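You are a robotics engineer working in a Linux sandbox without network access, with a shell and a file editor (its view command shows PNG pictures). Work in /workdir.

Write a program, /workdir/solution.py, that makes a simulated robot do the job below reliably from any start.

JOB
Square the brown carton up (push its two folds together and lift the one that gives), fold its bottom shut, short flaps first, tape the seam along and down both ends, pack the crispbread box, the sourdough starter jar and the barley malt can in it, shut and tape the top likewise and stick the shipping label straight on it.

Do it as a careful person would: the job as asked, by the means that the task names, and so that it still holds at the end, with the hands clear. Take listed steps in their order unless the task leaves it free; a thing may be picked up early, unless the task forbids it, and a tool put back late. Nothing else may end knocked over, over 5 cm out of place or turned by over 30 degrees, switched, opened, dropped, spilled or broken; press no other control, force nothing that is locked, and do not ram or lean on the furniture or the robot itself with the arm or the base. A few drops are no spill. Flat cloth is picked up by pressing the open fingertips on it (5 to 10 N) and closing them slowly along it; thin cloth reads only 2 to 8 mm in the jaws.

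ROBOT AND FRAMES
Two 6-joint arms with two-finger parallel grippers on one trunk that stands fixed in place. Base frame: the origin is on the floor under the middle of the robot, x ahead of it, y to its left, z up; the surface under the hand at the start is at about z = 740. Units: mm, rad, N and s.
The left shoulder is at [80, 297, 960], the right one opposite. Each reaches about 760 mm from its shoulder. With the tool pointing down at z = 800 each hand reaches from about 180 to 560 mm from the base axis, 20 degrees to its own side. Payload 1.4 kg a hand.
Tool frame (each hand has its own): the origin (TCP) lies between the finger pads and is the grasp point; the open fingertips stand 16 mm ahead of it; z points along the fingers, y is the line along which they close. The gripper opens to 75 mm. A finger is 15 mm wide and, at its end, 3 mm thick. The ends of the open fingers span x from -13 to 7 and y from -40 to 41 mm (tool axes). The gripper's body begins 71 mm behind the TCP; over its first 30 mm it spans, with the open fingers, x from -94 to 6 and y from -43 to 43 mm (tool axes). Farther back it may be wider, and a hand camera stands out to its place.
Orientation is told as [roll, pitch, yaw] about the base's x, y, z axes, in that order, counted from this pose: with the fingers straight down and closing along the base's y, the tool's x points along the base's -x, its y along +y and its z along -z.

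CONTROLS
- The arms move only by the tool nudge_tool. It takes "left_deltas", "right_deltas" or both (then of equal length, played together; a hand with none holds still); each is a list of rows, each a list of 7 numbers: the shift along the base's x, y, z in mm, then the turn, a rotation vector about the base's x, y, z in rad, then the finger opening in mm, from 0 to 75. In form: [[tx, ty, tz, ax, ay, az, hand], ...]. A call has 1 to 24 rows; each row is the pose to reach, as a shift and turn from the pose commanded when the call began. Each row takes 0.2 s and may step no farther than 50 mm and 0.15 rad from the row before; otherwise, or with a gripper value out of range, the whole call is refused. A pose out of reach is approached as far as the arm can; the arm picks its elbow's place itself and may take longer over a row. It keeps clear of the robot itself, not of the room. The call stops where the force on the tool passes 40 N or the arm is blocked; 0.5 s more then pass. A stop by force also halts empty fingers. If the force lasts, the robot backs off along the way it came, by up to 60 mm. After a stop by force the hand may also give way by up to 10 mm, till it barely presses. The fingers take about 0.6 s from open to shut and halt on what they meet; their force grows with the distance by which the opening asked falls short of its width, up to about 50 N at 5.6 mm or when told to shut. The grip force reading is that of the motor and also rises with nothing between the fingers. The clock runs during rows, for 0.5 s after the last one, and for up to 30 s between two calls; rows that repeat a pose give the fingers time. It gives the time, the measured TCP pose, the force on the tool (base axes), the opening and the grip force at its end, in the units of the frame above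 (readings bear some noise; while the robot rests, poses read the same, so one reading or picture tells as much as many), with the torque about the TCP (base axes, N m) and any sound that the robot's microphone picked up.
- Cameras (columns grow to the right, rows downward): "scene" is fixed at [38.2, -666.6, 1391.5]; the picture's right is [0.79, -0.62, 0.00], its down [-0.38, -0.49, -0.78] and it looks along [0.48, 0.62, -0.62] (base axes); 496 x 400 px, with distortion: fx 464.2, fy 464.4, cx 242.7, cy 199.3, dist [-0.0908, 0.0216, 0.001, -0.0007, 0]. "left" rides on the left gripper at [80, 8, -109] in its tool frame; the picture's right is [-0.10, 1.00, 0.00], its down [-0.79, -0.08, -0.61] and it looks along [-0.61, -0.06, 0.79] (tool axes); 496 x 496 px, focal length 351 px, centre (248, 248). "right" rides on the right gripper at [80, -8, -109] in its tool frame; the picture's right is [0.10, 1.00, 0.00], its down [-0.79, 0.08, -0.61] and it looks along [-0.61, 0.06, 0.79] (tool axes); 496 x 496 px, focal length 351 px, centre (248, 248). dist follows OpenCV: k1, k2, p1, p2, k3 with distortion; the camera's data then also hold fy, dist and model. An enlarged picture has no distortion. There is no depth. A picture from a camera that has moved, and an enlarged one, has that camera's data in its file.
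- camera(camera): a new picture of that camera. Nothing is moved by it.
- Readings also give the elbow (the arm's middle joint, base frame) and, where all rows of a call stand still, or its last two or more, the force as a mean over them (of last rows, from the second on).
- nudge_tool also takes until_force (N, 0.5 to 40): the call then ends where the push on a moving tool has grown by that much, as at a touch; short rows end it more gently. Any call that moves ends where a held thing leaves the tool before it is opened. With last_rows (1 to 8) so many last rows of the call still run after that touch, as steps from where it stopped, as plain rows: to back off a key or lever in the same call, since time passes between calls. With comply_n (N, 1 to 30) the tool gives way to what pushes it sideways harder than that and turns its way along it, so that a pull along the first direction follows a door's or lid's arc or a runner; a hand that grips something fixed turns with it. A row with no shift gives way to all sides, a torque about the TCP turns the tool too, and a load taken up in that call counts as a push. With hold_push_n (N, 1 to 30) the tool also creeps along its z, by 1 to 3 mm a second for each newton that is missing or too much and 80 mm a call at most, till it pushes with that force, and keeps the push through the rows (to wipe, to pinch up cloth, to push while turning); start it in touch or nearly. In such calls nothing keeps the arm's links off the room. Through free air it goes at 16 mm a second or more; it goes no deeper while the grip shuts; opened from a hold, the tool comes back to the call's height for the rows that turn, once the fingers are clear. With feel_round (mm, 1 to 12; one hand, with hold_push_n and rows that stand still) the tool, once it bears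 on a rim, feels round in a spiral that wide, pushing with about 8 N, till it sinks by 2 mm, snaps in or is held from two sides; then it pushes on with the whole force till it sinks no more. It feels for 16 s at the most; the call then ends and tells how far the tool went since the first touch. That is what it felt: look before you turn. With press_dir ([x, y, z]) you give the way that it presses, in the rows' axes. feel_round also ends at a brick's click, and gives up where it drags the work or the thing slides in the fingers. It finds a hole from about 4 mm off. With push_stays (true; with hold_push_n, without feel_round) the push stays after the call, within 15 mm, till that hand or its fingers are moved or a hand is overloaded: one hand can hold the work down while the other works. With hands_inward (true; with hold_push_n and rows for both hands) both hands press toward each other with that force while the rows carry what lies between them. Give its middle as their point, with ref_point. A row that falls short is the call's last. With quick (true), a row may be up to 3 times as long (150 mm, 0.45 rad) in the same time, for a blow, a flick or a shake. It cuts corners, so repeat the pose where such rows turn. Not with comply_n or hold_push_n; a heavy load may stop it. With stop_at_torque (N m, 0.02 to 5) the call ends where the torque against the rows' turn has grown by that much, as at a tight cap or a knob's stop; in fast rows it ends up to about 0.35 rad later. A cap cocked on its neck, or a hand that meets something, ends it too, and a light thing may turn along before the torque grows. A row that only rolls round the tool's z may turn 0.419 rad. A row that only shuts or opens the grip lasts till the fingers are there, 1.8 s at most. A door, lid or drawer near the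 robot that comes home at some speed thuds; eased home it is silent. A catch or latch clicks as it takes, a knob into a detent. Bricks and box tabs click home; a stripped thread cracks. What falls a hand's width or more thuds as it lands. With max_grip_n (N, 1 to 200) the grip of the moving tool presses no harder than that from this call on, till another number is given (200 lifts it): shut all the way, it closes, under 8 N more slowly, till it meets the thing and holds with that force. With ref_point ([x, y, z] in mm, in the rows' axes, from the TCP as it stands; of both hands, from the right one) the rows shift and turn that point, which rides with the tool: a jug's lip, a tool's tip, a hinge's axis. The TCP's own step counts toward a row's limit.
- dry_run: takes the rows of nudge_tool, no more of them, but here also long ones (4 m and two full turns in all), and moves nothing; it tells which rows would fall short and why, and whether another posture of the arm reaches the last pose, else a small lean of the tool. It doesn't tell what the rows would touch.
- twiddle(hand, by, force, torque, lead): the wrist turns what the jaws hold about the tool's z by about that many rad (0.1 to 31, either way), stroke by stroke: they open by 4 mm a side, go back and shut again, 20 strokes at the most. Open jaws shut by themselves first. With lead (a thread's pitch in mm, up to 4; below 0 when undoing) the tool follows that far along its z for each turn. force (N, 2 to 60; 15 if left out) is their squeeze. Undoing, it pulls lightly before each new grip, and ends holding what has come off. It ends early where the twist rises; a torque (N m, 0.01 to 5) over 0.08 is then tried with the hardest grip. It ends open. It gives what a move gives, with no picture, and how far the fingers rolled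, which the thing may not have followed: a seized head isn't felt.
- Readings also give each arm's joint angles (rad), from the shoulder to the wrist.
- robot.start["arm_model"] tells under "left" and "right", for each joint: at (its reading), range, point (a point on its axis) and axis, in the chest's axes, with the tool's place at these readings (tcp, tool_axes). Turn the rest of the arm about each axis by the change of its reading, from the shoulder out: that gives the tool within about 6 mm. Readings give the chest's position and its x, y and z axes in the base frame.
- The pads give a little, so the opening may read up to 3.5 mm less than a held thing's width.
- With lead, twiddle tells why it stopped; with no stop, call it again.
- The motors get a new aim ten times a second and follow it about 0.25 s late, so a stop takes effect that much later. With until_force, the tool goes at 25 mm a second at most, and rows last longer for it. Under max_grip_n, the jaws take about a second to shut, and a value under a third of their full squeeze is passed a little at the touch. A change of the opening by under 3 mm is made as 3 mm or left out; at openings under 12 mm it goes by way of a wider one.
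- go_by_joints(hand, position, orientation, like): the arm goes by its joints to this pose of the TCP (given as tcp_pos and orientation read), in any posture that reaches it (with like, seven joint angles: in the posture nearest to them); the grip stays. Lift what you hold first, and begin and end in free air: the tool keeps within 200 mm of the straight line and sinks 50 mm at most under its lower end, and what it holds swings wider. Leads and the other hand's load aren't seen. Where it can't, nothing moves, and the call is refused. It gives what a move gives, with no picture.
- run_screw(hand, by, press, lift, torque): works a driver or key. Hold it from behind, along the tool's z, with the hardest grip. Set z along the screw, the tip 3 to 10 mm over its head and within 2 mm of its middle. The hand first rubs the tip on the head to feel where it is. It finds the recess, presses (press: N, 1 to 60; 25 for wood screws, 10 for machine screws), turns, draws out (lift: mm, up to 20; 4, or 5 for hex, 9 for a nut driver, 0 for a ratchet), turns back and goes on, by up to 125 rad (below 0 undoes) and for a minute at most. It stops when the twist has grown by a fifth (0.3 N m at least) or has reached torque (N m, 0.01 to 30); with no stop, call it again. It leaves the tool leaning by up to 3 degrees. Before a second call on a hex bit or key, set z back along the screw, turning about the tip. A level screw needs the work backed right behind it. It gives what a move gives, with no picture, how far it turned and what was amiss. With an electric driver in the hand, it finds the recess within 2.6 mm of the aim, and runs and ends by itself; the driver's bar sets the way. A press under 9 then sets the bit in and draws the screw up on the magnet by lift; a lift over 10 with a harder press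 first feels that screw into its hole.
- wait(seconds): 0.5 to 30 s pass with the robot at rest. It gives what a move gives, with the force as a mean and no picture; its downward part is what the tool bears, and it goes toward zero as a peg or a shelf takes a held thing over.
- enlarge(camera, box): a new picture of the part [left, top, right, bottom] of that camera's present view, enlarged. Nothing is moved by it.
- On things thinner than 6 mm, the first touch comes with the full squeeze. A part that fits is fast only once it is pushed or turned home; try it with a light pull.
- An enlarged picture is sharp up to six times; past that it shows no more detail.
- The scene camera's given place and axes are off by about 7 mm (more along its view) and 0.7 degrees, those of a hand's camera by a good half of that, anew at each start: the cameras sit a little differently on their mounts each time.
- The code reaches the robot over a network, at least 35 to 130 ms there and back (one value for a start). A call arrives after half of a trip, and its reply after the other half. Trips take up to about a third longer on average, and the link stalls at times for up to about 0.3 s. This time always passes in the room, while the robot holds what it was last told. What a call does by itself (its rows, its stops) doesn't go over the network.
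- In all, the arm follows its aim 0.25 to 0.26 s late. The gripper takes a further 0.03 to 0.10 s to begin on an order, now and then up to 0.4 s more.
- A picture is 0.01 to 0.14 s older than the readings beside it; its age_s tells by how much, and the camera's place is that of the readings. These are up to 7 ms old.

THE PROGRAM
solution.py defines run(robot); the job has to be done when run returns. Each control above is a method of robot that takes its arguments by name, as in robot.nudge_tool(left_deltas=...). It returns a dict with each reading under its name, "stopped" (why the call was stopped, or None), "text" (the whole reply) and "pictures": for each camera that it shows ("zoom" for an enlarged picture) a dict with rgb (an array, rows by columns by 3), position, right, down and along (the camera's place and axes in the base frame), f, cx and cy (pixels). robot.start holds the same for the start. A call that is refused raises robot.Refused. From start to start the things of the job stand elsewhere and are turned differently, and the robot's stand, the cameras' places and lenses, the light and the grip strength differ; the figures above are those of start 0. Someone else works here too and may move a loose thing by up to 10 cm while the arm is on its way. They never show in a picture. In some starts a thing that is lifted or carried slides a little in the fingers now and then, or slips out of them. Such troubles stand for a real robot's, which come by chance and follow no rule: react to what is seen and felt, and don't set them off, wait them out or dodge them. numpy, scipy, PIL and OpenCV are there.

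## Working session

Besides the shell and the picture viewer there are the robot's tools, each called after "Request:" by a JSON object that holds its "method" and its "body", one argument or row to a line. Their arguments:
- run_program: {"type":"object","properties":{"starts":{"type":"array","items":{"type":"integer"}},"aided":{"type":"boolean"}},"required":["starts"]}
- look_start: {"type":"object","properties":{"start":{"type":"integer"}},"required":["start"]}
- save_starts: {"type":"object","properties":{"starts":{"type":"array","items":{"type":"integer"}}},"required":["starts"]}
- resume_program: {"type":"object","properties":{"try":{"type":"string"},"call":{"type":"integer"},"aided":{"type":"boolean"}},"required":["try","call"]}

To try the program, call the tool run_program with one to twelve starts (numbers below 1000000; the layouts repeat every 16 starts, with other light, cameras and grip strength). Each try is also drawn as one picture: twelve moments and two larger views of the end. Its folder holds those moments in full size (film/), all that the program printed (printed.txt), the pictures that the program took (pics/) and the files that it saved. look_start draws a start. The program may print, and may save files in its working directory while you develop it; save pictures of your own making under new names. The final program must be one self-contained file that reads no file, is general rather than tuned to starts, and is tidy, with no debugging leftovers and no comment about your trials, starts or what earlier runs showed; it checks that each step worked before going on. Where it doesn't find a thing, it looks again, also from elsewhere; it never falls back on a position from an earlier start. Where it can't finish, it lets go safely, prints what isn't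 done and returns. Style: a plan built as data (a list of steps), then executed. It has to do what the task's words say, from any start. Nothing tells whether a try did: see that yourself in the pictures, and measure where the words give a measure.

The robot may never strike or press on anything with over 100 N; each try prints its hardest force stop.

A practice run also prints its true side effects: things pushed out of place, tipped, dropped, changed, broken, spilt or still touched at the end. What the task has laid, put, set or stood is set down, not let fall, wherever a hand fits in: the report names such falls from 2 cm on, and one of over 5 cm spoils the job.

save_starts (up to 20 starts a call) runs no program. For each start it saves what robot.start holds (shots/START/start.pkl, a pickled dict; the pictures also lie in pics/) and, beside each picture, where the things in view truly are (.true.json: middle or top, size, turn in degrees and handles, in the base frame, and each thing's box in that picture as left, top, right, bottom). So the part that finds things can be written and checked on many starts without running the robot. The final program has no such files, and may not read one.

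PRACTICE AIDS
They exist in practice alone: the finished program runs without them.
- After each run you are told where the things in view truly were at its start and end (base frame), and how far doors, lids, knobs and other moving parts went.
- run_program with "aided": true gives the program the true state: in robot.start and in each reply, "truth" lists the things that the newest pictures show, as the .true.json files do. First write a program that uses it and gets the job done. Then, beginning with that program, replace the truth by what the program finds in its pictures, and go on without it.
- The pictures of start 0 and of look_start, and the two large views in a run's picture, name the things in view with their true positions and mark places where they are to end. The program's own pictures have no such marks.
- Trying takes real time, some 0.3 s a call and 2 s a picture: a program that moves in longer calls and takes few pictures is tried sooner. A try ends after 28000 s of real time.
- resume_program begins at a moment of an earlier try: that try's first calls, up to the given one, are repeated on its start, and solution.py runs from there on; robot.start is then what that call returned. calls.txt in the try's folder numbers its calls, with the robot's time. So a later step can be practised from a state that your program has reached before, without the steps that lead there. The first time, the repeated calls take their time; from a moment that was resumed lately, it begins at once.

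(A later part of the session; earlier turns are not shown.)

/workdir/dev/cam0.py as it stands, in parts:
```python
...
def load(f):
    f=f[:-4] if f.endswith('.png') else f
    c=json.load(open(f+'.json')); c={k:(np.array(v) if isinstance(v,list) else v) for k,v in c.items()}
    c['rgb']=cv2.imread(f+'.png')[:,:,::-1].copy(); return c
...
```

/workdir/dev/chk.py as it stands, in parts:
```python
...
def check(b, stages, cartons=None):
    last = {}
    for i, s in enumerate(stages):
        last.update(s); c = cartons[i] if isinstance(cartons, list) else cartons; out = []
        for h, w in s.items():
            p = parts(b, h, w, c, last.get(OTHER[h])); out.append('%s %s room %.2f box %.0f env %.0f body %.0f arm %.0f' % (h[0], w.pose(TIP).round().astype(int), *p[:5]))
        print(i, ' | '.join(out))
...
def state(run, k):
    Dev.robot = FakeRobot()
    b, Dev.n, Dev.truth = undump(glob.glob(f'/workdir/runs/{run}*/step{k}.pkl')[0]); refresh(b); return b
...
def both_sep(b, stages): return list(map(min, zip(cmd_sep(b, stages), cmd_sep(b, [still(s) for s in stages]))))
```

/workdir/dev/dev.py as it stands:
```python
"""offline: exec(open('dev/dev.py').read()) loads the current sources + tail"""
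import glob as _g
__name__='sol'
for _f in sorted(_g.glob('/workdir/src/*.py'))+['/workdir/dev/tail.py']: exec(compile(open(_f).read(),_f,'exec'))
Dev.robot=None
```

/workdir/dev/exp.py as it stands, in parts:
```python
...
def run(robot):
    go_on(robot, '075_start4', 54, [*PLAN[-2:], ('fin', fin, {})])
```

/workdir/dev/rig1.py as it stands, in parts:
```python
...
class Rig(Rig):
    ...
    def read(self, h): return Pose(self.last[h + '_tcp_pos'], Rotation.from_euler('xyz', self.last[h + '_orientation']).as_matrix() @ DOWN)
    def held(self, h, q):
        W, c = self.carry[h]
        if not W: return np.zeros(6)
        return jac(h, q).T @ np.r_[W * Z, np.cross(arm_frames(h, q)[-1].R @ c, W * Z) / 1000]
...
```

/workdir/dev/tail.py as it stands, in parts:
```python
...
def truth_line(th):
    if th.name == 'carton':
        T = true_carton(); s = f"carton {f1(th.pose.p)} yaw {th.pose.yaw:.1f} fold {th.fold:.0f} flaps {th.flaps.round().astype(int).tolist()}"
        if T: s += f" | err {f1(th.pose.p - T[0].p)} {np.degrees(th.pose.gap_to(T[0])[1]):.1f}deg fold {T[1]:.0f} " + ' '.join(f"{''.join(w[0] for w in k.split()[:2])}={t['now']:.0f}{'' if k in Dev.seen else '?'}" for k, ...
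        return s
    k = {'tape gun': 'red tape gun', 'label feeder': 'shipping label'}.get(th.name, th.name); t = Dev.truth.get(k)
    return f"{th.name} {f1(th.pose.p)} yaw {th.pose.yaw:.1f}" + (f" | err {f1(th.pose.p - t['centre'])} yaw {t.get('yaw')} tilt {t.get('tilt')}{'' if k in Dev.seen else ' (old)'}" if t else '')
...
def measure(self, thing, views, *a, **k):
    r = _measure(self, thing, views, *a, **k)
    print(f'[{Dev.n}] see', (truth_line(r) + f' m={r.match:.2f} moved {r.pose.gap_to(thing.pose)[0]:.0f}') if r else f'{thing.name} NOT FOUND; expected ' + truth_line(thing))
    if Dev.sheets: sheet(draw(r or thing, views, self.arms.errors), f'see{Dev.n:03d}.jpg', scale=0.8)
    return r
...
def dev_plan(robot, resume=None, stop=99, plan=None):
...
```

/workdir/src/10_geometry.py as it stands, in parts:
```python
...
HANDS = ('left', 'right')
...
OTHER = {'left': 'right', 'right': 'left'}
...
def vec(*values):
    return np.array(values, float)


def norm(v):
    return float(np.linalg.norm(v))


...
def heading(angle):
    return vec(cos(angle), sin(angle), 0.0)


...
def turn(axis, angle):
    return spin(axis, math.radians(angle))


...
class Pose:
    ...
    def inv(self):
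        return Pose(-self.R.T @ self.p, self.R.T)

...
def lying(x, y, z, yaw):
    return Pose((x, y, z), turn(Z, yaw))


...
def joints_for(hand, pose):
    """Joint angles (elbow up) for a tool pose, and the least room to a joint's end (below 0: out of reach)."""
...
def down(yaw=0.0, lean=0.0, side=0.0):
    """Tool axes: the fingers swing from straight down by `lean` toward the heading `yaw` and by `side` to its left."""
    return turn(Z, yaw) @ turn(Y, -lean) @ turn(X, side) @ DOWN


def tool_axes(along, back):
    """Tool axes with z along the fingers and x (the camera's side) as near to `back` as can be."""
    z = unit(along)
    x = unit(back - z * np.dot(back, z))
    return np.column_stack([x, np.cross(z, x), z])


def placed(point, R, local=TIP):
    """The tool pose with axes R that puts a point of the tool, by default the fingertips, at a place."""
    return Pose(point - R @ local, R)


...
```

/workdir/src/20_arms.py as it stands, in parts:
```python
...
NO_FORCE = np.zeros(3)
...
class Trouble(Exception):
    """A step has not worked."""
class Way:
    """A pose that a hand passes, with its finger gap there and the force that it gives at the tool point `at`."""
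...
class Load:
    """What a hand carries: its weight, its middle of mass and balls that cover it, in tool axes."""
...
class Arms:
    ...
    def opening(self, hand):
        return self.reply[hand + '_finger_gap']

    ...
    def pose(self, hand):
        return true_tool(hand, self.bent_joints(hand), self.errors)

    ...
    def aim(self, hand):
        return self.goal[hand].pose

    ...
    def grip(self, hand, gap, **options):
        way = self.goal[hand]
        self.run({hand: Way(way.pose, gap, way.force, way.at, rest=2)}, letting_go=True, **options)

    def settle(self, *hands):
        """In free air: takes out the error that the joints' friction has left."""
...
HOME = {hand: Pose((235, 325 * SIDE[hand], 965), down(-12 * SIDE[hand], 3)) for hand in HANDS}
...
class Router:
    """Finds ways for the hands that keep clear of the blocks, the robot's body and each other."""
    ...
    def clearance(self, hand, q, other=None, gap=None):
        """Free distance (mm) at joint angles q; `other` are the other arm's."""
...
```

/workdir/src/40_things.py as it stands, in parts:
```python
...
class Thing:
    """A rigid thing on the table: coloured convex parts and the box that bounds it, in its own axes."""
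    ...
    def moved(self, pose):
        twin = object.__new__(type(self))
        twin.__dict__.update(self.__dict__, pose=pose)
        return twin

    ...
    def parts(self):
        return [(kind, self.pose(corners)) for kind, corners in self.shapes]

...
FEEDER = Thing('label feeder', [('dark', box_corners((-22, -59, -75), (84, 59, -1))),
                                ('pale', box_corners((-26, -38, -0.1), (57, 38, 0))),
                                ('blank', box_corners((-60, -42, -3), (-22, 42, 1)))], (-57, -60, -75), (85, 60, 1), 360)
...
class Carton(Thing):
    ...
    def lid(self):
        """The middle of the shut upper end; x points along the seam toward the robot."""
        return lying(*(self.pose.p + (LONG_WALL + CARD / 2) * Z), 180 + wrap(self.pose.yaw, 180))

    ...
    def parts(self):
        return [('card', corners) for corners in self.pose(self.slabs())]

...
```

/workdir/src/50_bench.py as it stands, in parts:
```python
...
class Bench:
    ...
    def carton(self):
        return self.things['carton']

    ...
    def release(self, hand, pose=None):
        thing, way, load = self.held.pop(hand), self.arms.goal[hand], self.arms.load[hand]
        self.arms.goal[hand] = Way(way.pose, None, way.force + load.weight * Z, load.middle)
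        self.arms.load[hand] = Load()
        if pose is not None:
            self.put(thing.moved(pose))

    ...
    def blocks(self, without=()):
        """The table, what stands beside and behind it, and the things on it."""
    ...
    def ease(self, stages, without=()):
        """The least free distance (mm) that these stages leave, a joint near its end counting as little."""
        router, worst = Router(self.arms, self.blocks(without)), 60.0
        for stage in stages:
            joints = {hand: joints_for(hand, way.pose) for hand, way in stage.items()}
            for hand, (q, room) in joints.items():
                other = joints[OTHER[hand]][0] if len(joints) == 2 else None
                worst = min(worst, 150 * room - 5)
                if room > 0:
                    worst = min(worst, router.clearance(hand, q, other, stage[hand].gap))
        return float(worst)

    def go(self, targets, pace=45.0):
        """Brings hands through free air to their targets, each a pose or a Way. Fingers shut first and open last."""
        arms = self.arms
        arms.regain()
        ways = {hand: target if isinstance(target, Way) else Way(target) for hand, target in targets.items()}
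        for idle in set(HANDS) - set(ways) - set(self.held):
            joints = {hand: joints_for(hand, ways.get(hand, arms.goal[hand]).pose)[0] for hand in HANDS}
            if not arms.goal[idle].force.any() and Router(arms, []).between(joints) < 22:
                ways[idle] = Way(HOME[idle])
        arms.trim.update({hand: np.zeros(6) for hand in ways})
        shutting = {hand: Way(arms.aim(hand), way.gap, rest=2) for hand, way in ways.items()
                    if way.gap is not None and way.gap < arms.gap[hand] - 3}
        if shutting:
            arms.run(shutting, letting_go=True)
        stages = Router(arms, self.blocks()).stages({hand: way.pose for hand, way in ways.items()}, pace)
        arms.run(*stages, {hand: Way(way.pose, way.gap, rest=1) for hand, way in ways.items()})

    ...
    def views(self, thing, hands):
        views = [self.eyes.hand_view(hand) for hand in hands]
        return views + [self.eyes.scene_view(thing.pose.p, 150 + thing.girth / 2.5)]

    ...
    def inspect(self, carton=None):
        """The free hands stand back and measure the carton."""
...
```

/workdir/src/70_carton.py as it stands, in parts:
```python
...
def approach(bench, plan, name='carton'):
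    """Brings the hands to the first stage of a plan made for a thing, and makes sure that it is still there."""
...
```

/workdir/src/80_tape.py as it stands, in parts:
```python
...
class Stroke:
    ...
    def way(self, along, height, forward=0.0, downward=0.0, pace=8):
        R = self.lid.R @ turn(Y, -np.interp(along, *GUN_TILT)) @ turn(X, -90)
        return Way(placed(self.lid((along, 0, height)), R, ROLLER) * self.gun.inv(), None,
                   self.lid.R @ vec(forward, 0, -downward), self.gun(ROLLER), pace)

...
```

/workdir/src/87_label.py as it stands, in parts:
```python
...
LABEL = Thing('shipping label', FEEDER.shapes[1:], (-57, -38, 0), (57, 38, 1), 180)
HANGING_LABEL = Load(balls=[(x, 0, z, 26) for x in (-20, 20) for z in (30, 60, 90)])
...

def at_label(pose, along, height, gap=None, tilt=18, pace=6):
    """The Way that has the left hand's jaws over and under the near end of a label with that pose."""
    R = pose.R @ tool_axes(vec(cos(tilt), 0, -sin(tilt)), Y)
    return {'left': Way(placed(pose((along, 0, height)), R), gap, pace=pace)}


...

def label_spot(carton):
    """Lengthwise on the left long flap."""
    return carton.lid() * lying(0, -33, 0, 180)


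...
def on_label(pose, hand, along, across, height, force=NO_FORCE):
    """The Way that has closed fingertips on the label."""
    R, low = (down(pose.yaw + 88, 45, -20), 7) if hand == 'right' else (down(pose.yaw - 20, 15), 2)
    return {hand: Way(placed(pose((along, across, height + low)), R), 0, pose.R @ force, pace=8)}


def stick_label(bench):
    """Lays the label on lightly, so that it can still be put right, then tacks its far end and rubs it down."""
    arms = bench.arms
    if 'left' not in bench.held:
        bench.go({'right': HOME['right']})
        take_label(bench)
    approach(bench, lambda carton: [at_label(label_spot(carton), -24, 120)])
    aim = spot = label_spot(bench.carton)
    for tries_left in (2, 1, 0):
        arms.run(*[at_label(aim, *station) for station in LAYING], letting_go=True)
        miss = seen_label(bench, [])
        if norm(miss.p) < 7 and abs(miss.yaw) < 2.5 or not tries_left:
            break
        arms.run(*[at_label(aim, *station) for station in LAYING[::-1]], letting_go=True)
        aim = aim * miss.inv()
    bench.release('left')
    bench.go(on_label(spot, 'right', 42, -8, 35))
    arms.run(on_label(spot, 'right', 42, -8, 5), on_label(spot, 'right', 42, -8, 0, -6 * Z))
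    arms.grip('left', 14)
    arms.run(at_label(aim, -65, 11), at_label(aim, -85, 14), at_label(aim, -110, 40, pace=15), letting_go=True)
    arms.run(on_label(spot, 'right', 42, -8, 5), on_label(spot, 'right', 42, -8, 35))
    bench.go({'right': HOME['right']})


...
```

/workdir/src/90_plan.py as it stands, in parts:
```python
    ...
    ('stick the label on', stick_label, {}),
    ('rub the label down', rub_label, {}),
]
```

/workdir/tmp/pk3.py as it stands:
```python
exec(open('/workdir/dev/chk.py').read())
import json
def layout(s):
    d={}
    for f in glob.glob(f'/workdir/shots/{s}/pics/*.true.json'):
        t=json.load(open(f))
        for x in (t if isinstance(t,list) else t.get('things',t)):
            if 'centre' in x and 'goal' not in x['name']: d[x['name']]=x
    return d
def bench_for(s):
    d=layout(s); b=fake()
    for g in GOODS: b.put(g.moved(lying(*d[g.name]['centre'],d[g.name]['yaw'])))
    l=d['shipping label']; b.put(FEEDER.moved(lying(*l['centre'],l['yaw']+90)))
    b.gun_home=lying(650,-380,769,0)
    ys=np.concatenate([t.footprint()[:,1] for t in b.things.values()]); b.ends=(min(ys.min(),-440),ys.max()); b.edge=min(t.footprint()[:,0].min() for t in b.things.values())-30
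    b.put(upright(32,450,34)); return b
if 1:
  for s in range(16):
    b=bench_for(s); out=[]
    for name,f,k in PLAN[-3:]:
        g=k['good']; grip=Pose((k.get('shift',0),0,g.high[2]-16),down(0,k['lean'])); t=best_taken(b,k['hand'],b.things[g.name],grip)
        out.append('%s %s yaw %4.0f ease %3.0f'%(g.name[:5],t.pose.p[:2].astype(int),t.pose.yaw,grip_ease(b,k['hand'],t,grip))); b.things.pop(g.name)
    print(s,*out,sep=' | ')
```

```bash
cd /workdir && python3 - <<'E'
s=open('src/87_label.py').read()
a=s.index('def at_label'); b=s.index('def label_spot')
s=s[:a]+'''def at_label(pose, swing, along, height, gap=None, tilt=18, pace=6):
    """The Way that has the left hand's jaws over and under the near end of a label with that pose."""
    R = pose.R @ turn(Y, tilt) @ tool_axes(heading(swing), Y)
    return {'left': Way(placed(pose((along, 0, height)), R), gap, pace=pace)}


def take_label(bench):
    """Pinches the end that stands out from the feeder and peels the label off."""
    def pinch(feeder, swing, tilt):
        stations = ((-85, 60, 40), (-80, tilt / 6, 40), (-42, tilt / 6, 40), (-36, 25, 0), (-22, 110, 0))
        return [at_label(feeder.pose, swing, *station, tilt, 10) for station in stations]

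    def plan(feeder):
        return max((pinch(feeder, swing, tilt) for swing in (0, -15, -30, -45) for tilt in (14, 18, 10, 22, 6, 26, 30, 36)),
                   key=lambda stages: min(15, bench.ease(stages, [feeder.name])))

    arms = bench.arms
    stages = approach(bench, plan, FEEDER.name)
    arms.run(*stages[1:3])
    arms.settle('left')
    arms.grip('left', 0, max_grip_n=200)
    pinched = LABEL.moved(arms.aim('left').inv() * bench.things[FEEDER.name].pose)
    arms.run(*stages[3:], letting_go=True)
    bench.held['left'], arms.load['left'] = pinched, HANGING_LABEL


'''+s[b:]
s=s.replace("""    approach(bench, lambda carton: [at_label(label_spot(carton), -24, 120)])
""","""    swing = -math.degrees(math.asin(bench.held['left'].pose.R[2, 1]))
    swing = math.degrees(math.asin(bench.held['left'].pose.R[2, 1]))
    approach(bench, lambda carton: [at_label(label_spot(carton), swing, -24, 120)])
""").replace("    swing = -math.degrees(math.asin(bench.held['left'].pose.R[2, 1]))\n","")
s=s.replace("at_label(aim, *station)","at_label(aim, swing, *station)")
s=s.replace("arms.run(at_label(aim, -65, 11), at_label(aim, -85, 14), at_label(aim, -110, 40, pace=15), letting_go=True)","arms.run(*[at_label(aim, swing, *station) for station in ((-65, 11), (-85, 14), (-110, 40))], letting_go=True)")
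open('src/87_label.py','w').write(s)
E
cat > tmp/t.py <<'E'
exec(open('/workdir/dev/chk.py').read())
b=state('075',54); f=label_spot(b.carton)
for sw in (0,-15,-30,-45):
    st=[{**at_label(f,sw,*s,0), **on_label(f,'right',42,-8,0,-6*Z)} for s in ((-42,8),(-85,14),(-110,40))]
    check(b,st,b.carton); print(both_sep(b,st))
    print(math.degrees(math.asin((at_label(f,sw,0,0,0,30)['left'].pose.inv()*f).R[2,1])))
L = {0:(594,367,-102),1:(573,384,-74),2:(560,319,-61),3:(682,290,-84),4:(520,345,-90),5:(495,415,-67),6:(527,293,-90),7:(620,209,-93),8:(503,473,-58),9:(570,345,-90),10:(620,385,-89),11:(526,392,-113),12:(580,315,-95),13:(489,364,-119),14:(610,327,-98),15:(552,446,-100)}
for k,(x,y,yaw) in L.items():
    p=lying(x,y,815,yaw+90); b.ends=(-450,y+70)
    print(k,max([(min(15,round(b.ease([at_label(p,sw,*s,tilt) for s in ((-85, 60, 40), (-80, tilt / 6, 40), (-42, tilt / 6, 40), (-22, 110, 0))],[FEEDER.name]))),sw,tilt) for sw in (0,-15,-30,-45) for tilt in (14, 18, 10, 22, 6, 26, 30, 36)],key=lambda a:a[0]))
E
python3 tmp/t.py; dev/build
```

```text
0 l [400  43 853] room 0.28 box 4 env 111 body 74 arm 53 | r [476  81 852] room 0.84 box 25 env 120 body 166 arm 53
1 l [364  21 859] room 0.26 box 14 env 117 body 45 arm 56 | r [476  81 852] room 0.84 box 25 env 120 body 166 arm 56
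2 l [342   8 885] room 0.02 box 49 env 143 body 53 arm 21 | r [476  81 852] room 0.84 box 25 env 120 body 166 arm 21
[37, 24, -10]
7.253350696757885e-16
0 l [400  43 853] room 0.34 box 4 env 111 body 63 arm 63 | r [476  81 852] room 0.84 box 25 env 120 body 166 arm 63
1 l [364  21 859] room 0.29 box 14 env 117 body 36 arm 87 | r [476  81 852] room 0.84 box 25 env 120 body 166 arm 87
2 l [342   8 885] room 0.27 box 50 env 143 body 47 arm 65 | r [476  81 852] room 0.84 box 25 env 120 body 166 arm 65
[47, 66, 38]
-15.000000000000005
0 l [400  43 853] room 0.53 box 3 env 108 body 45 arm 63 | r [476  81 852] room 0.84 box 25 env 120 body 166 arm 63
1 l [364  21 859] room 0.43 box 13 env 114 body 22 arm 88 | r [476  81 852] room 0.84 box 25 env 120 body 166 arm 88
2 l [342   8 885] room 0.37 box 48 env 140 body 40 arm 86 | r [476  81 852] room 0.84 box 25 env 120 body 166 arm 86
[49, 73, 66]
-30.00000000000001
0 l [400  43 853] room 0.21 box 2 env 103 body 36 arm 63 | r [476  81 852] room 0.84 box 25 env 120 body 166 arm 63
1 l [364  21 859] room 0.31 box 10 env 109 body 13 arm 88 | r [476  81 852] room 0.84 box 25 env 120 body 166 arm 88
2 l [342   8 885] room 0.49 box 45 env 136 body 32 arm 94 | r [476  81 852] room 0.84 box 25 env 120 body 166 arm 94
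[50, 73, 87]
-45.000000000000014
0 (15, 0, 18)
1 (15, 0, 22)
2 (15, 0, 14)
3 (15, 0, 14)
4 (15, 0, 26)
5 (15, 0, 26)
6 (15, 0, 26)
7 (12, -15, 18)
8 (15, 0, 22)
9 (15, 0, 22)
10 (15, 0, 18)
11 (-3, 0, 18)
12 (15, 0, 22)
13 (-19, 0, 14)
14 (15, 0, 22)
15 (15, 0, 18)
2201 lines
```

```bash
cd /workdir && cat > tmp/t.py <<'E'
exec(open('/workdir/tmp/pk3.py').read().split('if 1:')[0])
for s in range(16):
    d=layout(s); print(s,[(k,v['centre']) for k,v in d.items() if not any(w in k for w in ('brown carton','crisp','jar','can','label feeder'))])
b=state('075',54); f=label_spot(b.carton)
for sw,t in ((10,18),(20,18),(10,25),(20,25)):
    st=[{**at_label(f,sw,*s,0,t), **on_label(f,'right',42,-8,0,-6*Z)} for s in ((-24,85),(-42,8),(-75,14))]
    check(b,st,b.carton); print(both_sep(b,st))
for k,(x,y,yaw) in {11:(526,392,-113),13:(489,364,-119)}.items():
    p=lying(x,y,815,yaw+90); b.ends=(-450,y+70)
    for sw,t in ((0,6),(0,14),(10,14),(10,22),(20,22)):
        print(k,sw,t,np.min([np.round(parts(b,'left',at_label(p,sw,*s,t)['left'])[:4],2) for s in ((-85, 60, 40), (-80, t / 6, 40), (-42, t / 6, 40), (-22, 110, 0))],0).tolist())
E
python3 tmp/t.py | cut -c1-230
```

```text
0 [('shipping label', [594.0, 367.0, 815.0])]
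1 [('shipping label', [573.0, 384.0, 815.0])]
2 [('shipping label', [560.0, 319.0, 815.0])]
3 [('shipping label', [682.0, 290.0, 815.0])]
4 [('shipping label', [520.0, 345.0, 815.0]), ('bakery door lever', [139.0, 586.0, 1021.0])]
5 [('shipping label', [495.0, 415.0, 815.0])]
6 [('shipping label', [527.0, 293.0, 815.0])]
7 [('shipping label', [620.0, 209.0, 815.0])]
8 [('shipping label', [503.0, 473.0, 815.0])]
9 [('shipping label', [570.0, 345.0, 815.0])]
10 [('shipping label', [620.0, 385.0, 815.0])]
11 [('shipping label', [526.0, 392.0, 815.0]), ('bakery door lever', [188.0, 636.0, 1021.0]), ('bakery door', [-100.0, 636.0, 999.0])]
12 [('shipping label', [580.0, 315.0, 815.0])]
13 [('shipping label', [489.0, 364.0, 815.0])]
14 [('shipping label', [610.0, 327.0, 815.0]), ('red tape gun', [675.0, -354.0, 769.0])]
15 [('shipping label', [552.0, 446.0, 815.0]), ('bakery door lever', [238.0, 636.0, 1021.0])]
0 l [416  53 930] room -0.13 box 70 env 184 body 34 arm -29 | r [476  81 852] room 0.84 box 25 env 120 body 166 arm -29
1 l [400  43 853] room -0.04 box 3 env 107 body 59 arm 45 | r [476  81 852] room 0.84 box 25 env 120 body 166 arm 45
2 l [372  26 859] room -0.25 box 9 env 105 body 40 arm 56 | r [476  81 852] room 0.84 box 25 env 120 body 166 arm 56
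[-47, 26, 37]
0 l [416  53 930] room -0.31 box 61 env 164 body -37 arm -7 | r [476  81 852] room 0.84 box 25 env 120 body 166 arm -7
1 l [400  43 853] room -0.29 box -6 env 88 body -15 arm 50 | r [476  81 852] room 0.84 box 25 env 120 body 166 arm 50
2 l [372  26 859] room -0.33 box 8 env 90 body -18 arm 74 | r [476  81 852] room 0.84 box 25 env 120 body 166 arm 74
[-27, 45, 54]
0 l [416  53 930] room -0.01 box 81 env 195 body 39 arm -53 | r [476  81 852] room 0.84 box 25 env 120 body 166 arm -53
1 l [400  43 853] room 0.12 box 8 env 118 body 69 arm 22 | r [476  81 852] room 0.84 box 25 env 120 body 166 arm 22
2 l [372  26 859] room -0.05 box 14 env 124 body 53 arm 29 | r [476  81 852] room 0.84 box 25 env 120 body 166 arm 29
[-66, 6, 12]
0 l [416  53 930] room -0.27 box 70 env 185 body -38 arm -31 | r [476  81 852] room 0.84 box 25 env 120 body 166 arm -31
1 l [400  43 853] room -0.22 box 1 env 110 body -16 arm 41 | r [476  81 852] room 0.84 box 25 env 120 body 166 arm 41
2 l [372  26 859] room -0.26 box 12 env 115 body -21 arm 49 | r [476  81 852] room 0.84 box 25 env 120 body 166 arm 49
[-50, 20, 28]
11 0 6 [-0.3, 99.0, -5.74, 80.27]
11 0 14 [0.09, 99.0, -4.02, 84.55]
11 10 14 [-0.15, 99.0, -3.3, 77.51]
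11 10 22 [0.1, 99.0, -2.54, 85.31]
11 20 22 [-0.0, 99.0, -6.19, 86.36]
13 0 6 [-0.32, 99.0, -22.34, 53.12]
13 0 14 [-0.09, 99.0, -20.21, 56.07]
13 10 14 [-0.2, 99.0, -4.6, 45.07]
13 10 22 [-0.02, 99.0, -0.97, 52.9]
13 20 22 [-0.13, 99.0, 14.81, 50.4]
```

```bash
cd /workdir && cat > tmp/t.py <<'E'
exec(open('/workdir/tmp/pk3.py').read().split('if 1:')[0])
b=state('075',54)
def al(pose, swing, along, height, gap, tilt, roll):
    R = pose.R @ turn(Y, tilt) @ turn(X, roll) @ tool_axes(heading(swing), Y)
    return Way(placed(pose((along, 0, height)), R), gap)
for k,(x,y,yaw) in {11:(526,392,-113),13:(489,364,-119),99:(480,420,-125)}.items():
    p=lying(x,y,815,yaw+90); b.ends=(-450,y+70); out=[]
    for sw,t,r in itertools.product((0,-15),(10,14,18,22,26),(0,-8,8,-16,16)):
        out.append((np.min([np.round(parts(b,'left',al(p,sw,*s,t,r))[:4],2) for s in ((-75, 40, 40), (-72, t / 6, 40), (-42, t / 6, 40), (-22, 80, 0))],0).tolist(),sw,t,r))
    for o in sorted(out,reverse=True)[:5]: print(k,o)
E
python3 tmp/t.py | cut -c1-230; grep -l lever runs/*/printed.txt runs/*/log.txt 2>/dev/null | head; python3 - <<'E'
import cv2,numpy as np
ims=[cv2.imread(f'/workdir/shots/{s}/pics/000_scene.png') for s in (13,11,8,5,15,7)]
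import os; os.remove('/workdir/tmp/a.png')
cv2.imwrite('/workdir/tmp/a.png',np.vstack([np.hstack(ims[:3]),np.hstack(ims[3:])]))
E
```

```text
11 ([0.32, 99.0, -3.91, 98.74], 0, 18, -16)
11 ([0.26, 99.0, -3.51, 105.04], 0, 22, -16)
11 ([0.21, 99.0, -3.18, 112.83], 0, 26, -16)
11 ([0.18, 99.0, -1.66, 96.07], 0, 18, -8)
11 ([0.18, 99.0, -4.33, 94.21], 0, 14, -16)
13 ([0.18, 99.0, -17.19, 64.88], 0, 14, -16)
13 ([0.16, 99.0, -16.46, 69.36], 0, 18, -16)
13 ([0.1, 99.0, -17.03, 62.98], 0, 14, -8)
13 ([0.09, 99.0, -15.42, 75.83], 0, 22, -16)
13 ([0.04, 99.0, -14.06, 83.94], 0, 26, -16)
99 ([-0.39, 99.0, -31.59, 107.92], 0, 10, -16)
99 ([-0.46, 99.0, -31.11, 108.4], 0, 14, -16)
99 ([-0.49, 99.0, -30.24, 109.99], 0, 18, -16)
99 ([-0.5, 99.0, -27.39, 116.98], 0, 26, -16)
99 ([-0.5, 99.0, -29.0, 112.88], 0, 22, -16)
```

View /workdir/tmp/a.png

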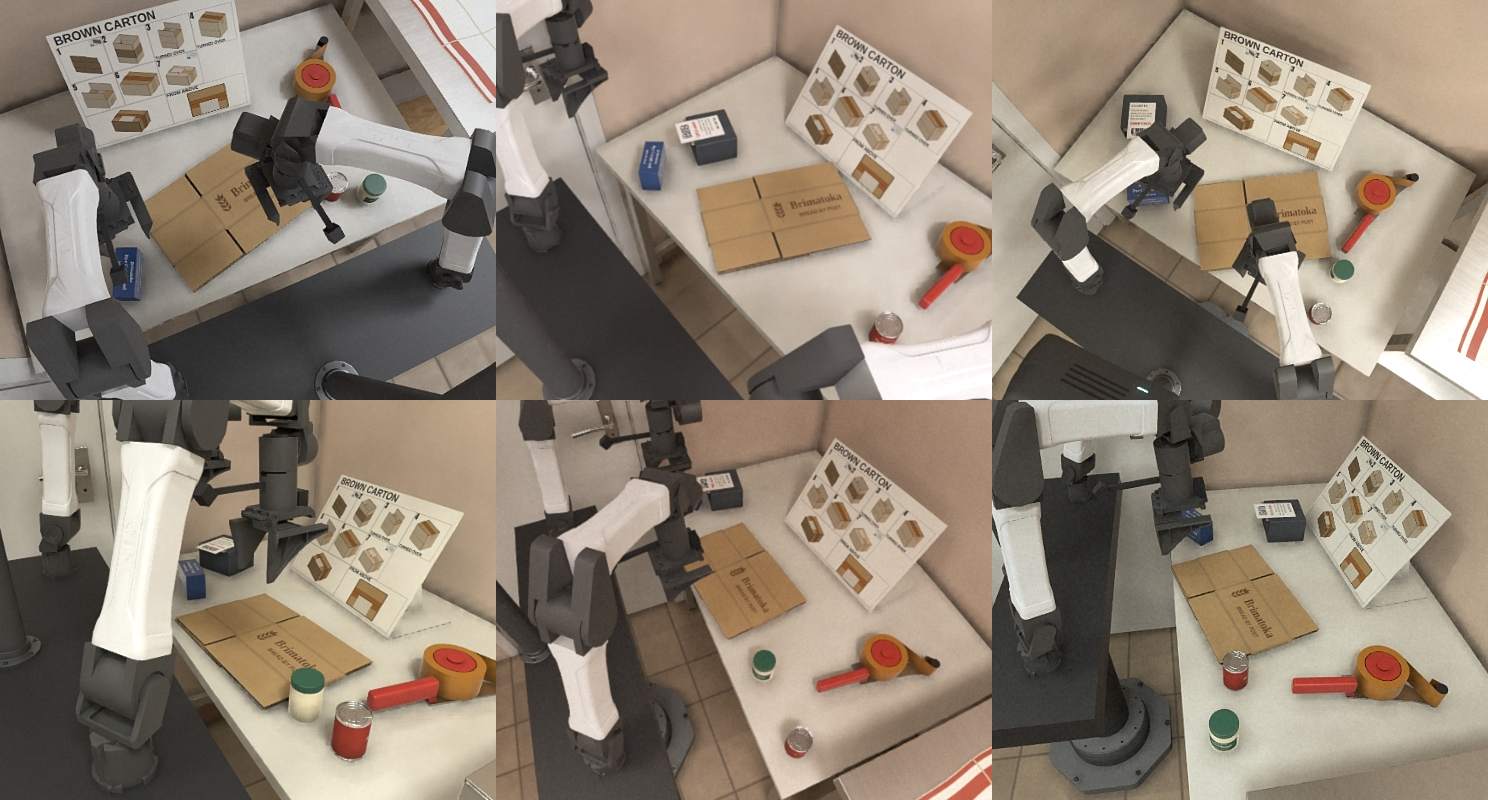

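```bash
cd /workdir && python3 - <<'E'
s=open('src/50_bench.py').read()
old=s[s.index('        router, worst = Router'):s.index('    def go(self')]
new='''        router, in_joints, in_room = Router(self.arms, self.blocks(without)), 60.0, 60.0
        for stage in stages:
            joints = {hand: joints_for(hand, way.pose) for hand, way in stage.items()}
            for hand, (q, room) in joints.items():
                other = joints[OTHER[hand]][0] if len(joints) == 2 else None
                in_joints = min(in_joints, 150 * room - 5)
                if room > 0:
                    in_room = min(in_room, router.clearance(hand, q, other, stage[hand].gap))
        return float(min(in_joints, in_room, in_joints + in_room - 15))

'''
open('src/50_bench.py','w').write(s.replace(old,new))
E
cat > src/87_label.py <<'E'


# ---------------------------------------------------------------- the label

LABEL = Thing('shipping label', FEEDER.shapes[1:], (-57, -38, 0), (57, 38, 1), 180)
HANGING_LABEL = Load(balls=[(x, 0, z, 26) for x in (-20, 20) for z in (30, 60, 90)])
# Where the fingertips go, along the label and above it, as they lay it down from its far end on.
LAYING = ((-24, 85), (-26, 55), (-32, 40), (-38, 25), (-41, 15), (-42, 8))


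def at_label(pose, swing, along, height, gap=None, tilt=18, roll=0, pace=7):
    """The Way that has the left hand's jaws over and under the near end of a label with that pose."""
    R = pose.R @ turn(Y, tilt) @ turn(X, roll) @ tool_axes(heading(swing), Y)
    return {'left': Way(placed(pose((along, 0, height)), R), gap, pace=pace)}


def take_label(bench):
    """Pinches the end that stands out from the feeder and peels the label off."""
    def pinch(feeder, roll, swing, tilt):
        stations = ((-80, 55, 40), (-76, tilt / 6, 40), (-42, tilt / 6, 40), (-36, 25, 0), (-22, 100, 0))
        return [at_label(feeder.pose, swing, *station, tilt, roll, 10) for station in stations]

    def plan(feeder):
        slants = itertools.product((0, -12), (0, -15, -30), (14, 18, 10, 22, 26, 30, 36))
        return max((pinch(feeder, *slant) for slant in slants), key=lambda stages: min(15, bench.ease(stages, [feeder.name])))

    arms = bench.arms
    stages = approach(bench, plan, FEEDER.name)
    arms.run(*stages[1:3])
    arms.settle('left')
    arms.heard = ''
    arms.grip('left', 0, max_grip_n=200)
    pinched = LABEL.moved(arms.aim('left').inv() * bench.things[FEEDER.name].pose)
    arms.run(*stages[3:], letting_go=True)
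    if 'snap' not in arms.heard and arms.opening('left') < 0.2:
        raise Trouble('the fingers have missed the label')
    bench.held['left'], arms.load['left'] = pinched, HANGING_LABEL


def label_spot(carton):
    """Lengthwise on the left long flap."""
    return carton.lid() * lying(0, -33, 0, 180)


def label_miss(bench, hands):
    """The pose of the label on the lid in the axes of its spot, or None where it is not seen."""
    label = LABEL.moved(label_spot(bench.carton))
    found = bench.measure(label, bench.views(label, hands))
    return found and label.pose.inv() * found.pose


def on_label(pose, hand, along, across, height, force=NO_FORCE):
    """The Way that has closed fingertips on the label."""
    R, low = (down(pose.yaw + 88, 45, -20), 7) if hand == 'right' else (down(pose.yaw - 20, 15), 2)
    return {hand: Way(placed(pose((along, across, height + low)), R), 0, pose.R @ force, pace=8)}


def stick_label(bench):
    """Lays the label on lightly, so that it can still be put right, and presses its far end before letting go."""
    arms = bench.arms
    if 'left' not in bench.held:
        bench.go({'right': HOME['right']})
        take_label(bench)
    swing = math.degrees(math.asin(bench.held['left'].pose.R[2, 1]))
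    approach(bench, lambda carton: [at_label(label_spot(carton), swing, -24, 110)])
    aim = spot = label_spot(bench.carton)
    for tries_left in (2, 1, 0):
        arms.run(*[at_label(aim, swing, *station) for station in LAYING], letting_go=True)
        miss = label_miss(bench, ['left'])
        if not tries_left or miss is None or norm(miss.p) < 8 and abs(miss.yaw) < 3:
            break
        arms.run(*[at_label(aim, swing, *station) for station in LAYING[::-1]], letting_go=True)
        aim = aim * miss.inv()
    bench.go(on_label(spot, 'right', 42, -8, 35))
    arms.run(on_label(spot, 'right', 42, -8, 5), on_label(spot, 'right', 42, -8, 0, -6 * Z))
    bench.release('left')
    arms.grip('left', 14)
    arms.run(at_label(aim, swing, -62, 11), at_label(aim, swing, -76, 13), letting_go=True)
    arms.run(on_label(spot, 'right', 42, -8, 5), on_label(spot, 'right', 42, -8, 35))
    bench.go({'right': HOME['right']})


def rub_label(bench):
    bench.inspect()
    miss = label_miss(bench, HANDS)
    if miss is None:
        raise Trouble('the label is not on the carton')
    bench.go({'right': HOME['right']})
    approach(bench, lambda carton: [on_label(label_spot(carton) * miss, 'left', 50, 0, 35)])
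    pose, rubbing = label_spot(bench.carton) * miss, vec(-2.5, 0, -8)
    for across in (0, -25, 25):
        stroke = ((50, 15), (50, 4), (50, 0, -8 * Z), (40, 0, rubbing), (-50, 0, rubbing), (-50, 0), (-50, 15))
        bench.arms.run(*[on_label(pose, 'left', along, across, *rest) for along, *rest in stroke])
    bench.inspect()
    miss = label_miss(bench, HANDS)
    if miss is None or abs(miss.yaw) > 6:
        raise Trouble('the label is not straight on the carton')
E
python3 - <<'E'
s=open('/workdir/dev/tail.py').read()
s=s.replace("'label feeder': 'shipping label'}","'label feeder': 'shipping label'}")
open('/workdir/dev/tail.py','w').write(s)
E
dev/build
```

```text
2208 lines
```

Request:
{"method": "resume_program", "body": {
  "try": "075_start4",
  "call": 483,
  "aided": true
}}

```text
start 4: the program ran to its end; ended at 925 s after 59 calls; force stops 0; side effects: none; picture: runs/082_start4/film.png
truly, at the start (base frame, mm): crispbread box middle [374.0, 374.0, 773.0], turned -178.0 degrees; brown carton inside top [400.0, 75.0, 818.0], turned -90.0 degrees; sourdough starter jar middle [333.0, -216.0, 776.0], turned -179.0 degrees; barley malt can middle [304.0, -420.0, 775.0], turned 76.0 degrees; shipping label middle [520.0, 345.0, 815.0], turned -90.0 degrees; brown carton back bottom flap middle [356.0, -75.0, 751.0], turned to 0.0 degrees (shut 90.0, open 0.0); brown carton front bottom flap middle [356.0, 75.0, 742.0], turned to 0.0 degrees (shut 90.0, open 0.0); brown carton back wall middle [445.0, -75.0, 751.0], turned to 178.0 degrees (shut 90.0, open 0.0); brown carton left bottom flap middle [360.0, 110.0, 748.0], turned to 0.0 degrees (shut 90.0, open 0.0); brown carton left wall middle [445.0, 110.0, 748.0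], turned to 2.0 degrees (shut 90.0, open 0.0); brown carton back top flap middle [534.0, -75.0, 751.0], turned to 0.0 degrees (shut 90.0, open 0.0); brown carton left top flap middle [530.0, 110.0, 748.0], turned to 0.0 degrees (shut 90.0, open 0.0); brown carton front top flap middle [534.0, 75.0, 742.0], turned to 0.0 degrees (shut 90.0, open 0.0); label feeder middle [546.0, 345.0, 777.0], turned -90.0 degrees; bakery door lever middle [139.0, 586.0, 1021.0], turned to -0.0 degrees (shut 0.0, open 40.0)
truly, at the end (base frame, mm): shipping label middle [290.0, -41.0, 845.0], turned -47.0 degrees; brown carton left top flap middle [258.0, -116.0, 837.0], turned to 92.6 degrees (shut 90.0, open 0.0); brown carton left wall middle [231.0, -143.0, 792.0], turned to 87.4 degrees (shut 90.0, open 0.0); brown carton back top flap middle [342.0, -94.0, 843.0], turned to 90.1 degrees (shut 90.0, open 0.0); bakery door lever middle [139.0, 586.0, 1021.0], turned to -0.0 degrees (shut 0.0, open 40.0); brown carton back wall middle [367.0, -122.0, 792.0], turned to 92.6 degrees (shut 90.0, open 0.0); brown carton front top flap middle [285.0, -41.0, 843.0], turned to 90.2 degrees (shut 90.0, open 0.0); brown carton front bottom flap middle [285.0, -41.0, 742.0], turned to 90.0 degrees (shut 90.0, open 0.0); label feeder middle [546.0, 345.0, 777.0], turned -90.0 degrees; red tape gun middle [582.0, -332.0, 769.0], turned 9.0 degrees
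truly, parts that move: brown carton back bottom flap turns from 90 (shut) to 0 (open) degrees: 0 at the start, 0 to 0 on the way, 0 at the end; brown carton front bottom flap turns from 90 (shut) to 0 (open) degrees: 0 at the start, 0 to 90 on the way, 90 at the end; brown carton back wall turns from 90 (shut) to 0 (open) degrees: 178 at the start, 92.6 to 178 on the way, 92.6 at the end; brown carton left bottom flap turns from 90 (shut) to 0 (open) degrees: 0 at the start, 0 to 89.7 on the way, 89.7 at the end; brown carton left wall turns from 90 (shut) to 0 (open) degrees: 2 at the start, 2 to 87.4 on the way, 87.4 at the end; brown carton back top flap turns from 90 (shut) to 0 (open) degrees: 0 at the start, 0 to 90.3 on the way, 90.1 at the end; brown carton left top flap turns from 90 (shut) to 0 (open) degrees: 0 at the start, 0 to 92.7 on the way, 92.6 at the end; brown carton front top flap turns from 90 (shut) to 0 (open) degrees: 0 at the start, 0 to 90.3 on the way, 90.2 at the end
```

```bash
cd /workdir && W=200 dev/s | sed "s/'size': \[76.0, 114.0, 0.0\], //; s/True feeder.*t0//; s/\[-372.*//"; dev/snaps 4 400; ls runs/082*
```

```text
#### 082_start4
== step 54 after call 483 clock 824.8 real 0 stick the label on
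[484]  r tip=[237.6 -324.3 950.6] e=[-1.3 -0.2 1.4] F=[-0.2 -1.0 -2.9] gap=59.7
[485]  l tip=[236.3 325.4 948.4] e=[-2.4 1.0 -0.8] F=[1.9 -0.1 0.7] gap=39.9
[489] see label feeder [520.8 343.6 815.0] yaw 0.1 | err [0.8 -1.4 0.0] yaw -90.0 tilt 0 m=0.69 moved 2
[490]  l tip=[482.8 345.6 823.6] e=[3.9 1.9 4.0] F=[-1.6 2.2 3.1] gap=39.9
[491]  l tip=[473.5 342.4 814.2] e=[-5.1 -1.0 -4.9] F=[1.5 1.4 -5.3] gap=39.9
[492]  l tip=[483.4 340.9 822.3] e=[4.6 -2.4 2.9] F=[-1.3 0.0 -4.0] gap=39.9
[493]  l tip=[485.2 340.8 827.7] e=[6.3 -2.6 8.1] F=[-3.3 0.2 -1.3] gap=0.3
[494]  l tip=[501.7 339.5 919.3] e=[2.9 -3.7 4.1] F=[-0.8 0.5 -4.8] gap=0.3
[496] see carton [453.0 36.9 792.5] yaw 31.9 fold 87 | err [0.4 -2.3 0.5] 0.0deg fold 87 bt=90 ft=90 lt=93 rt=90 m=0.54 moved 1
[499] see shipping label [435.1 68.1 844.9] yaw 32.5 | err [0.1 -1.9 -6.1] yaw -57.0 tilt 1 m=0.88 moved 3
[500]  r tip=[239.3 -324.5 953.2] e=[0.3 -0.3 3.9] F=[-0.1 -0.9 -2.0] gap=0.0
[503]  r tip=[474.4 82.6 853.0] e=[-0.8 2.2 1.0] F=[-3.3 -2.2 7.7] gap=0.0
[504]  l tip=[402.7 43.4 854.5] e=[2.8 0.6 1.6] F=[0.3 4.4 3.0] gap=14.1
[505]  l tip=[371.7 23.8 856.8] e=[0.7 -0.9 -1.1] F=[0.8 7.1 1.5] gap=14.1
[507]  r tip=[473.5 82.7 887.2] e=[-1.8 2.3 0.2] F=[0.5 0.8 -3.3] gap=0.0
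== step 55 after call 508 clock 873.0 real 94 rub the label down
[512] see carton [453.1 37.5 792.5] yaw 31.6 fold 87 | err [1.0 -1.1 0.5] 0.2deg fold 87 bt=90 ft=90 lt=93 rt=90 m=0.80 moved 1
[515] see shipping label [435.2 67.4 844.9] yaw 32.7 | err [1.2 -1.6 -0.1] yaw -58.0 tilt 0 m=0.74 moved 2
[517]  l tip=[398.7 110.7 958.2] e=[-0.3 0.2 2.0] F=[2.1 -2.6 1.5] gap=0.0
[520] see carton [452.7 37.4 792.5] yaw 31.4 fold 87 | err [0.7 -1.2 0.5] 0.1deg fold 87 bt=90 ft=90 lt=93 rt=90 m=0.89 moved 0
[522]  l tip=[397.2 43.3 861.3] e=[4.0 2.5 -0.8] F=[0.2 0.3 -3.3] gap=0.0
[524]  l tip=[408.4 18.2 861.9] e=[2.0 -1.2 -0.1] F=[0.9 0.1 -3.0] gap=0.0
[526]  l tip=[382.8 58.7 863.0] e=[3.2 -2.8 1.0] F=[-0.5 0.6 -2.6] gap=0.0
[530] see carton [313.6 -69.4 792.5] yaw 42.1 fold 87 | err [0.6 -1.9 0.5] 0.1deg fold 87 bt=90 ft=90 lt=93 rt=90 m=0.73 moved 175
[533] see shipping label [290.5 -42.3 844.9] yaw 43.0 | err [0.5 -1.3 -0.1] yaw -47.0 tilt 0 m=0.80 moved 3
== step 56 after call 533 clock 915.2 real 161 fin
[533] end label {'centre': [290.0, -41.0, 845.0], 'yaw': -47.0, 'tilt': 0, 'foot_top_z': [845.0, 846.0]}                         
[1.5 3.9 0.1]
== step 57 after call 542 clock 924.8 real 174 END
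calls.txt
film
film.png
log.txt
pics
printed.txt
see489.jpg
see496.jpg
see499.jpg
see512.jpg
see515.jpg
see520.jpg
see530.jpg
see533.jpg
snap535_end.png
snap537_end.png
snap538_end.png
snap541_leaflet.png
solution.py
step54.pkl
step55.pkl
step56.pkl
step57.pkl
```

View /workdir/tmp/a.png

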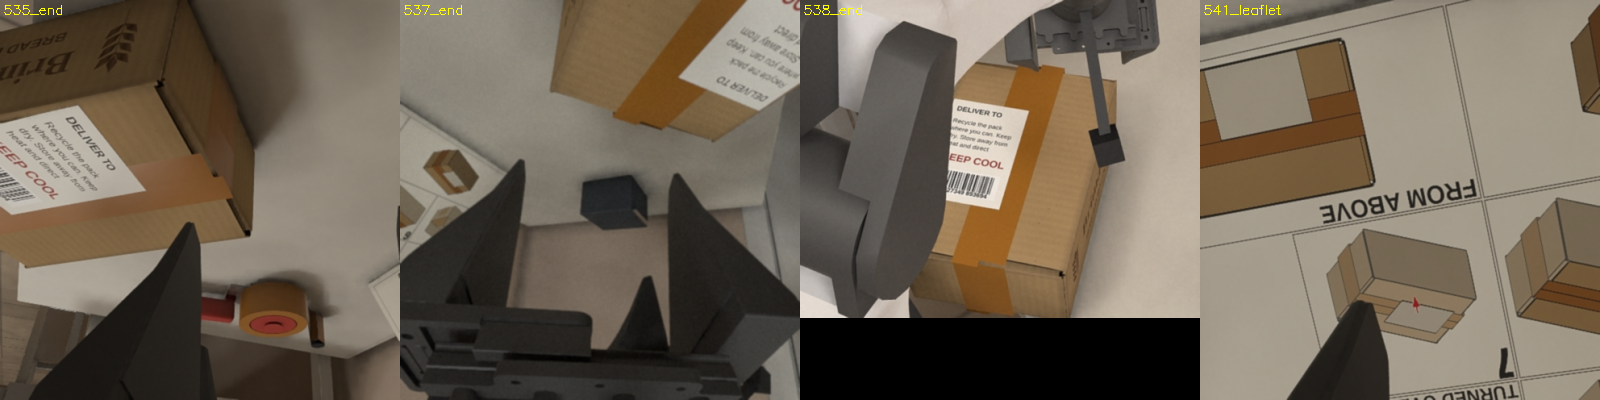

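```bash
cd /workdir
python3 - <<'E'
s=open('src/87_label.py').read()
s=s.replace("    arms.settle('left')\n","")
old=s[s.index("    pose, rubbing ="):s.index("    bench.inspect()\n    miss = label_miss(bench, HANDS)\n    if miss is None or")]
new='''    pose = label_spot(bench.carton) * miss
    dabs = [(way * along, across) for way, across in ((-1, 0), (1, 25), (-1, -25)) for along in range(-48, 49, 16)]
    bench.arms.run(*[on_label(pose, 'left', *dab, *press) for dab in dabs for press in ((8,), (0, 8), (8,))])
'''
s=s.replace(old,new)
s=s.replace("def on_label(pose, hand, along, across, height, force=NO_FORCE):","def on_label(pose, hand, along, across, height, force=0.0):")
s=s.replace("0, pose.R @ force, pace=8)}","0, -force * Z, pace=9, rest=2 * (force > 0))}").replace("0, -6 * Z))","0, 6))")
s=s.replace("def rub_label(bench):\n",'def press_label(bench):\n    """Dabs the label down all over; a rubbing fingertip would drag the carton along."""\n')
open('src/87_label.py','w').write(s)
s=open('src/90_plan.py').read().replace("('rub the label down', rub_label","('press the label down', press_label")
open('src/90_plan.py','w').write(s)
E
cat > dev/exp.py <<'E'
def run(robot):
    b = dev_plan(robot)
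E
dev/build
```

```text
2202 lines
```

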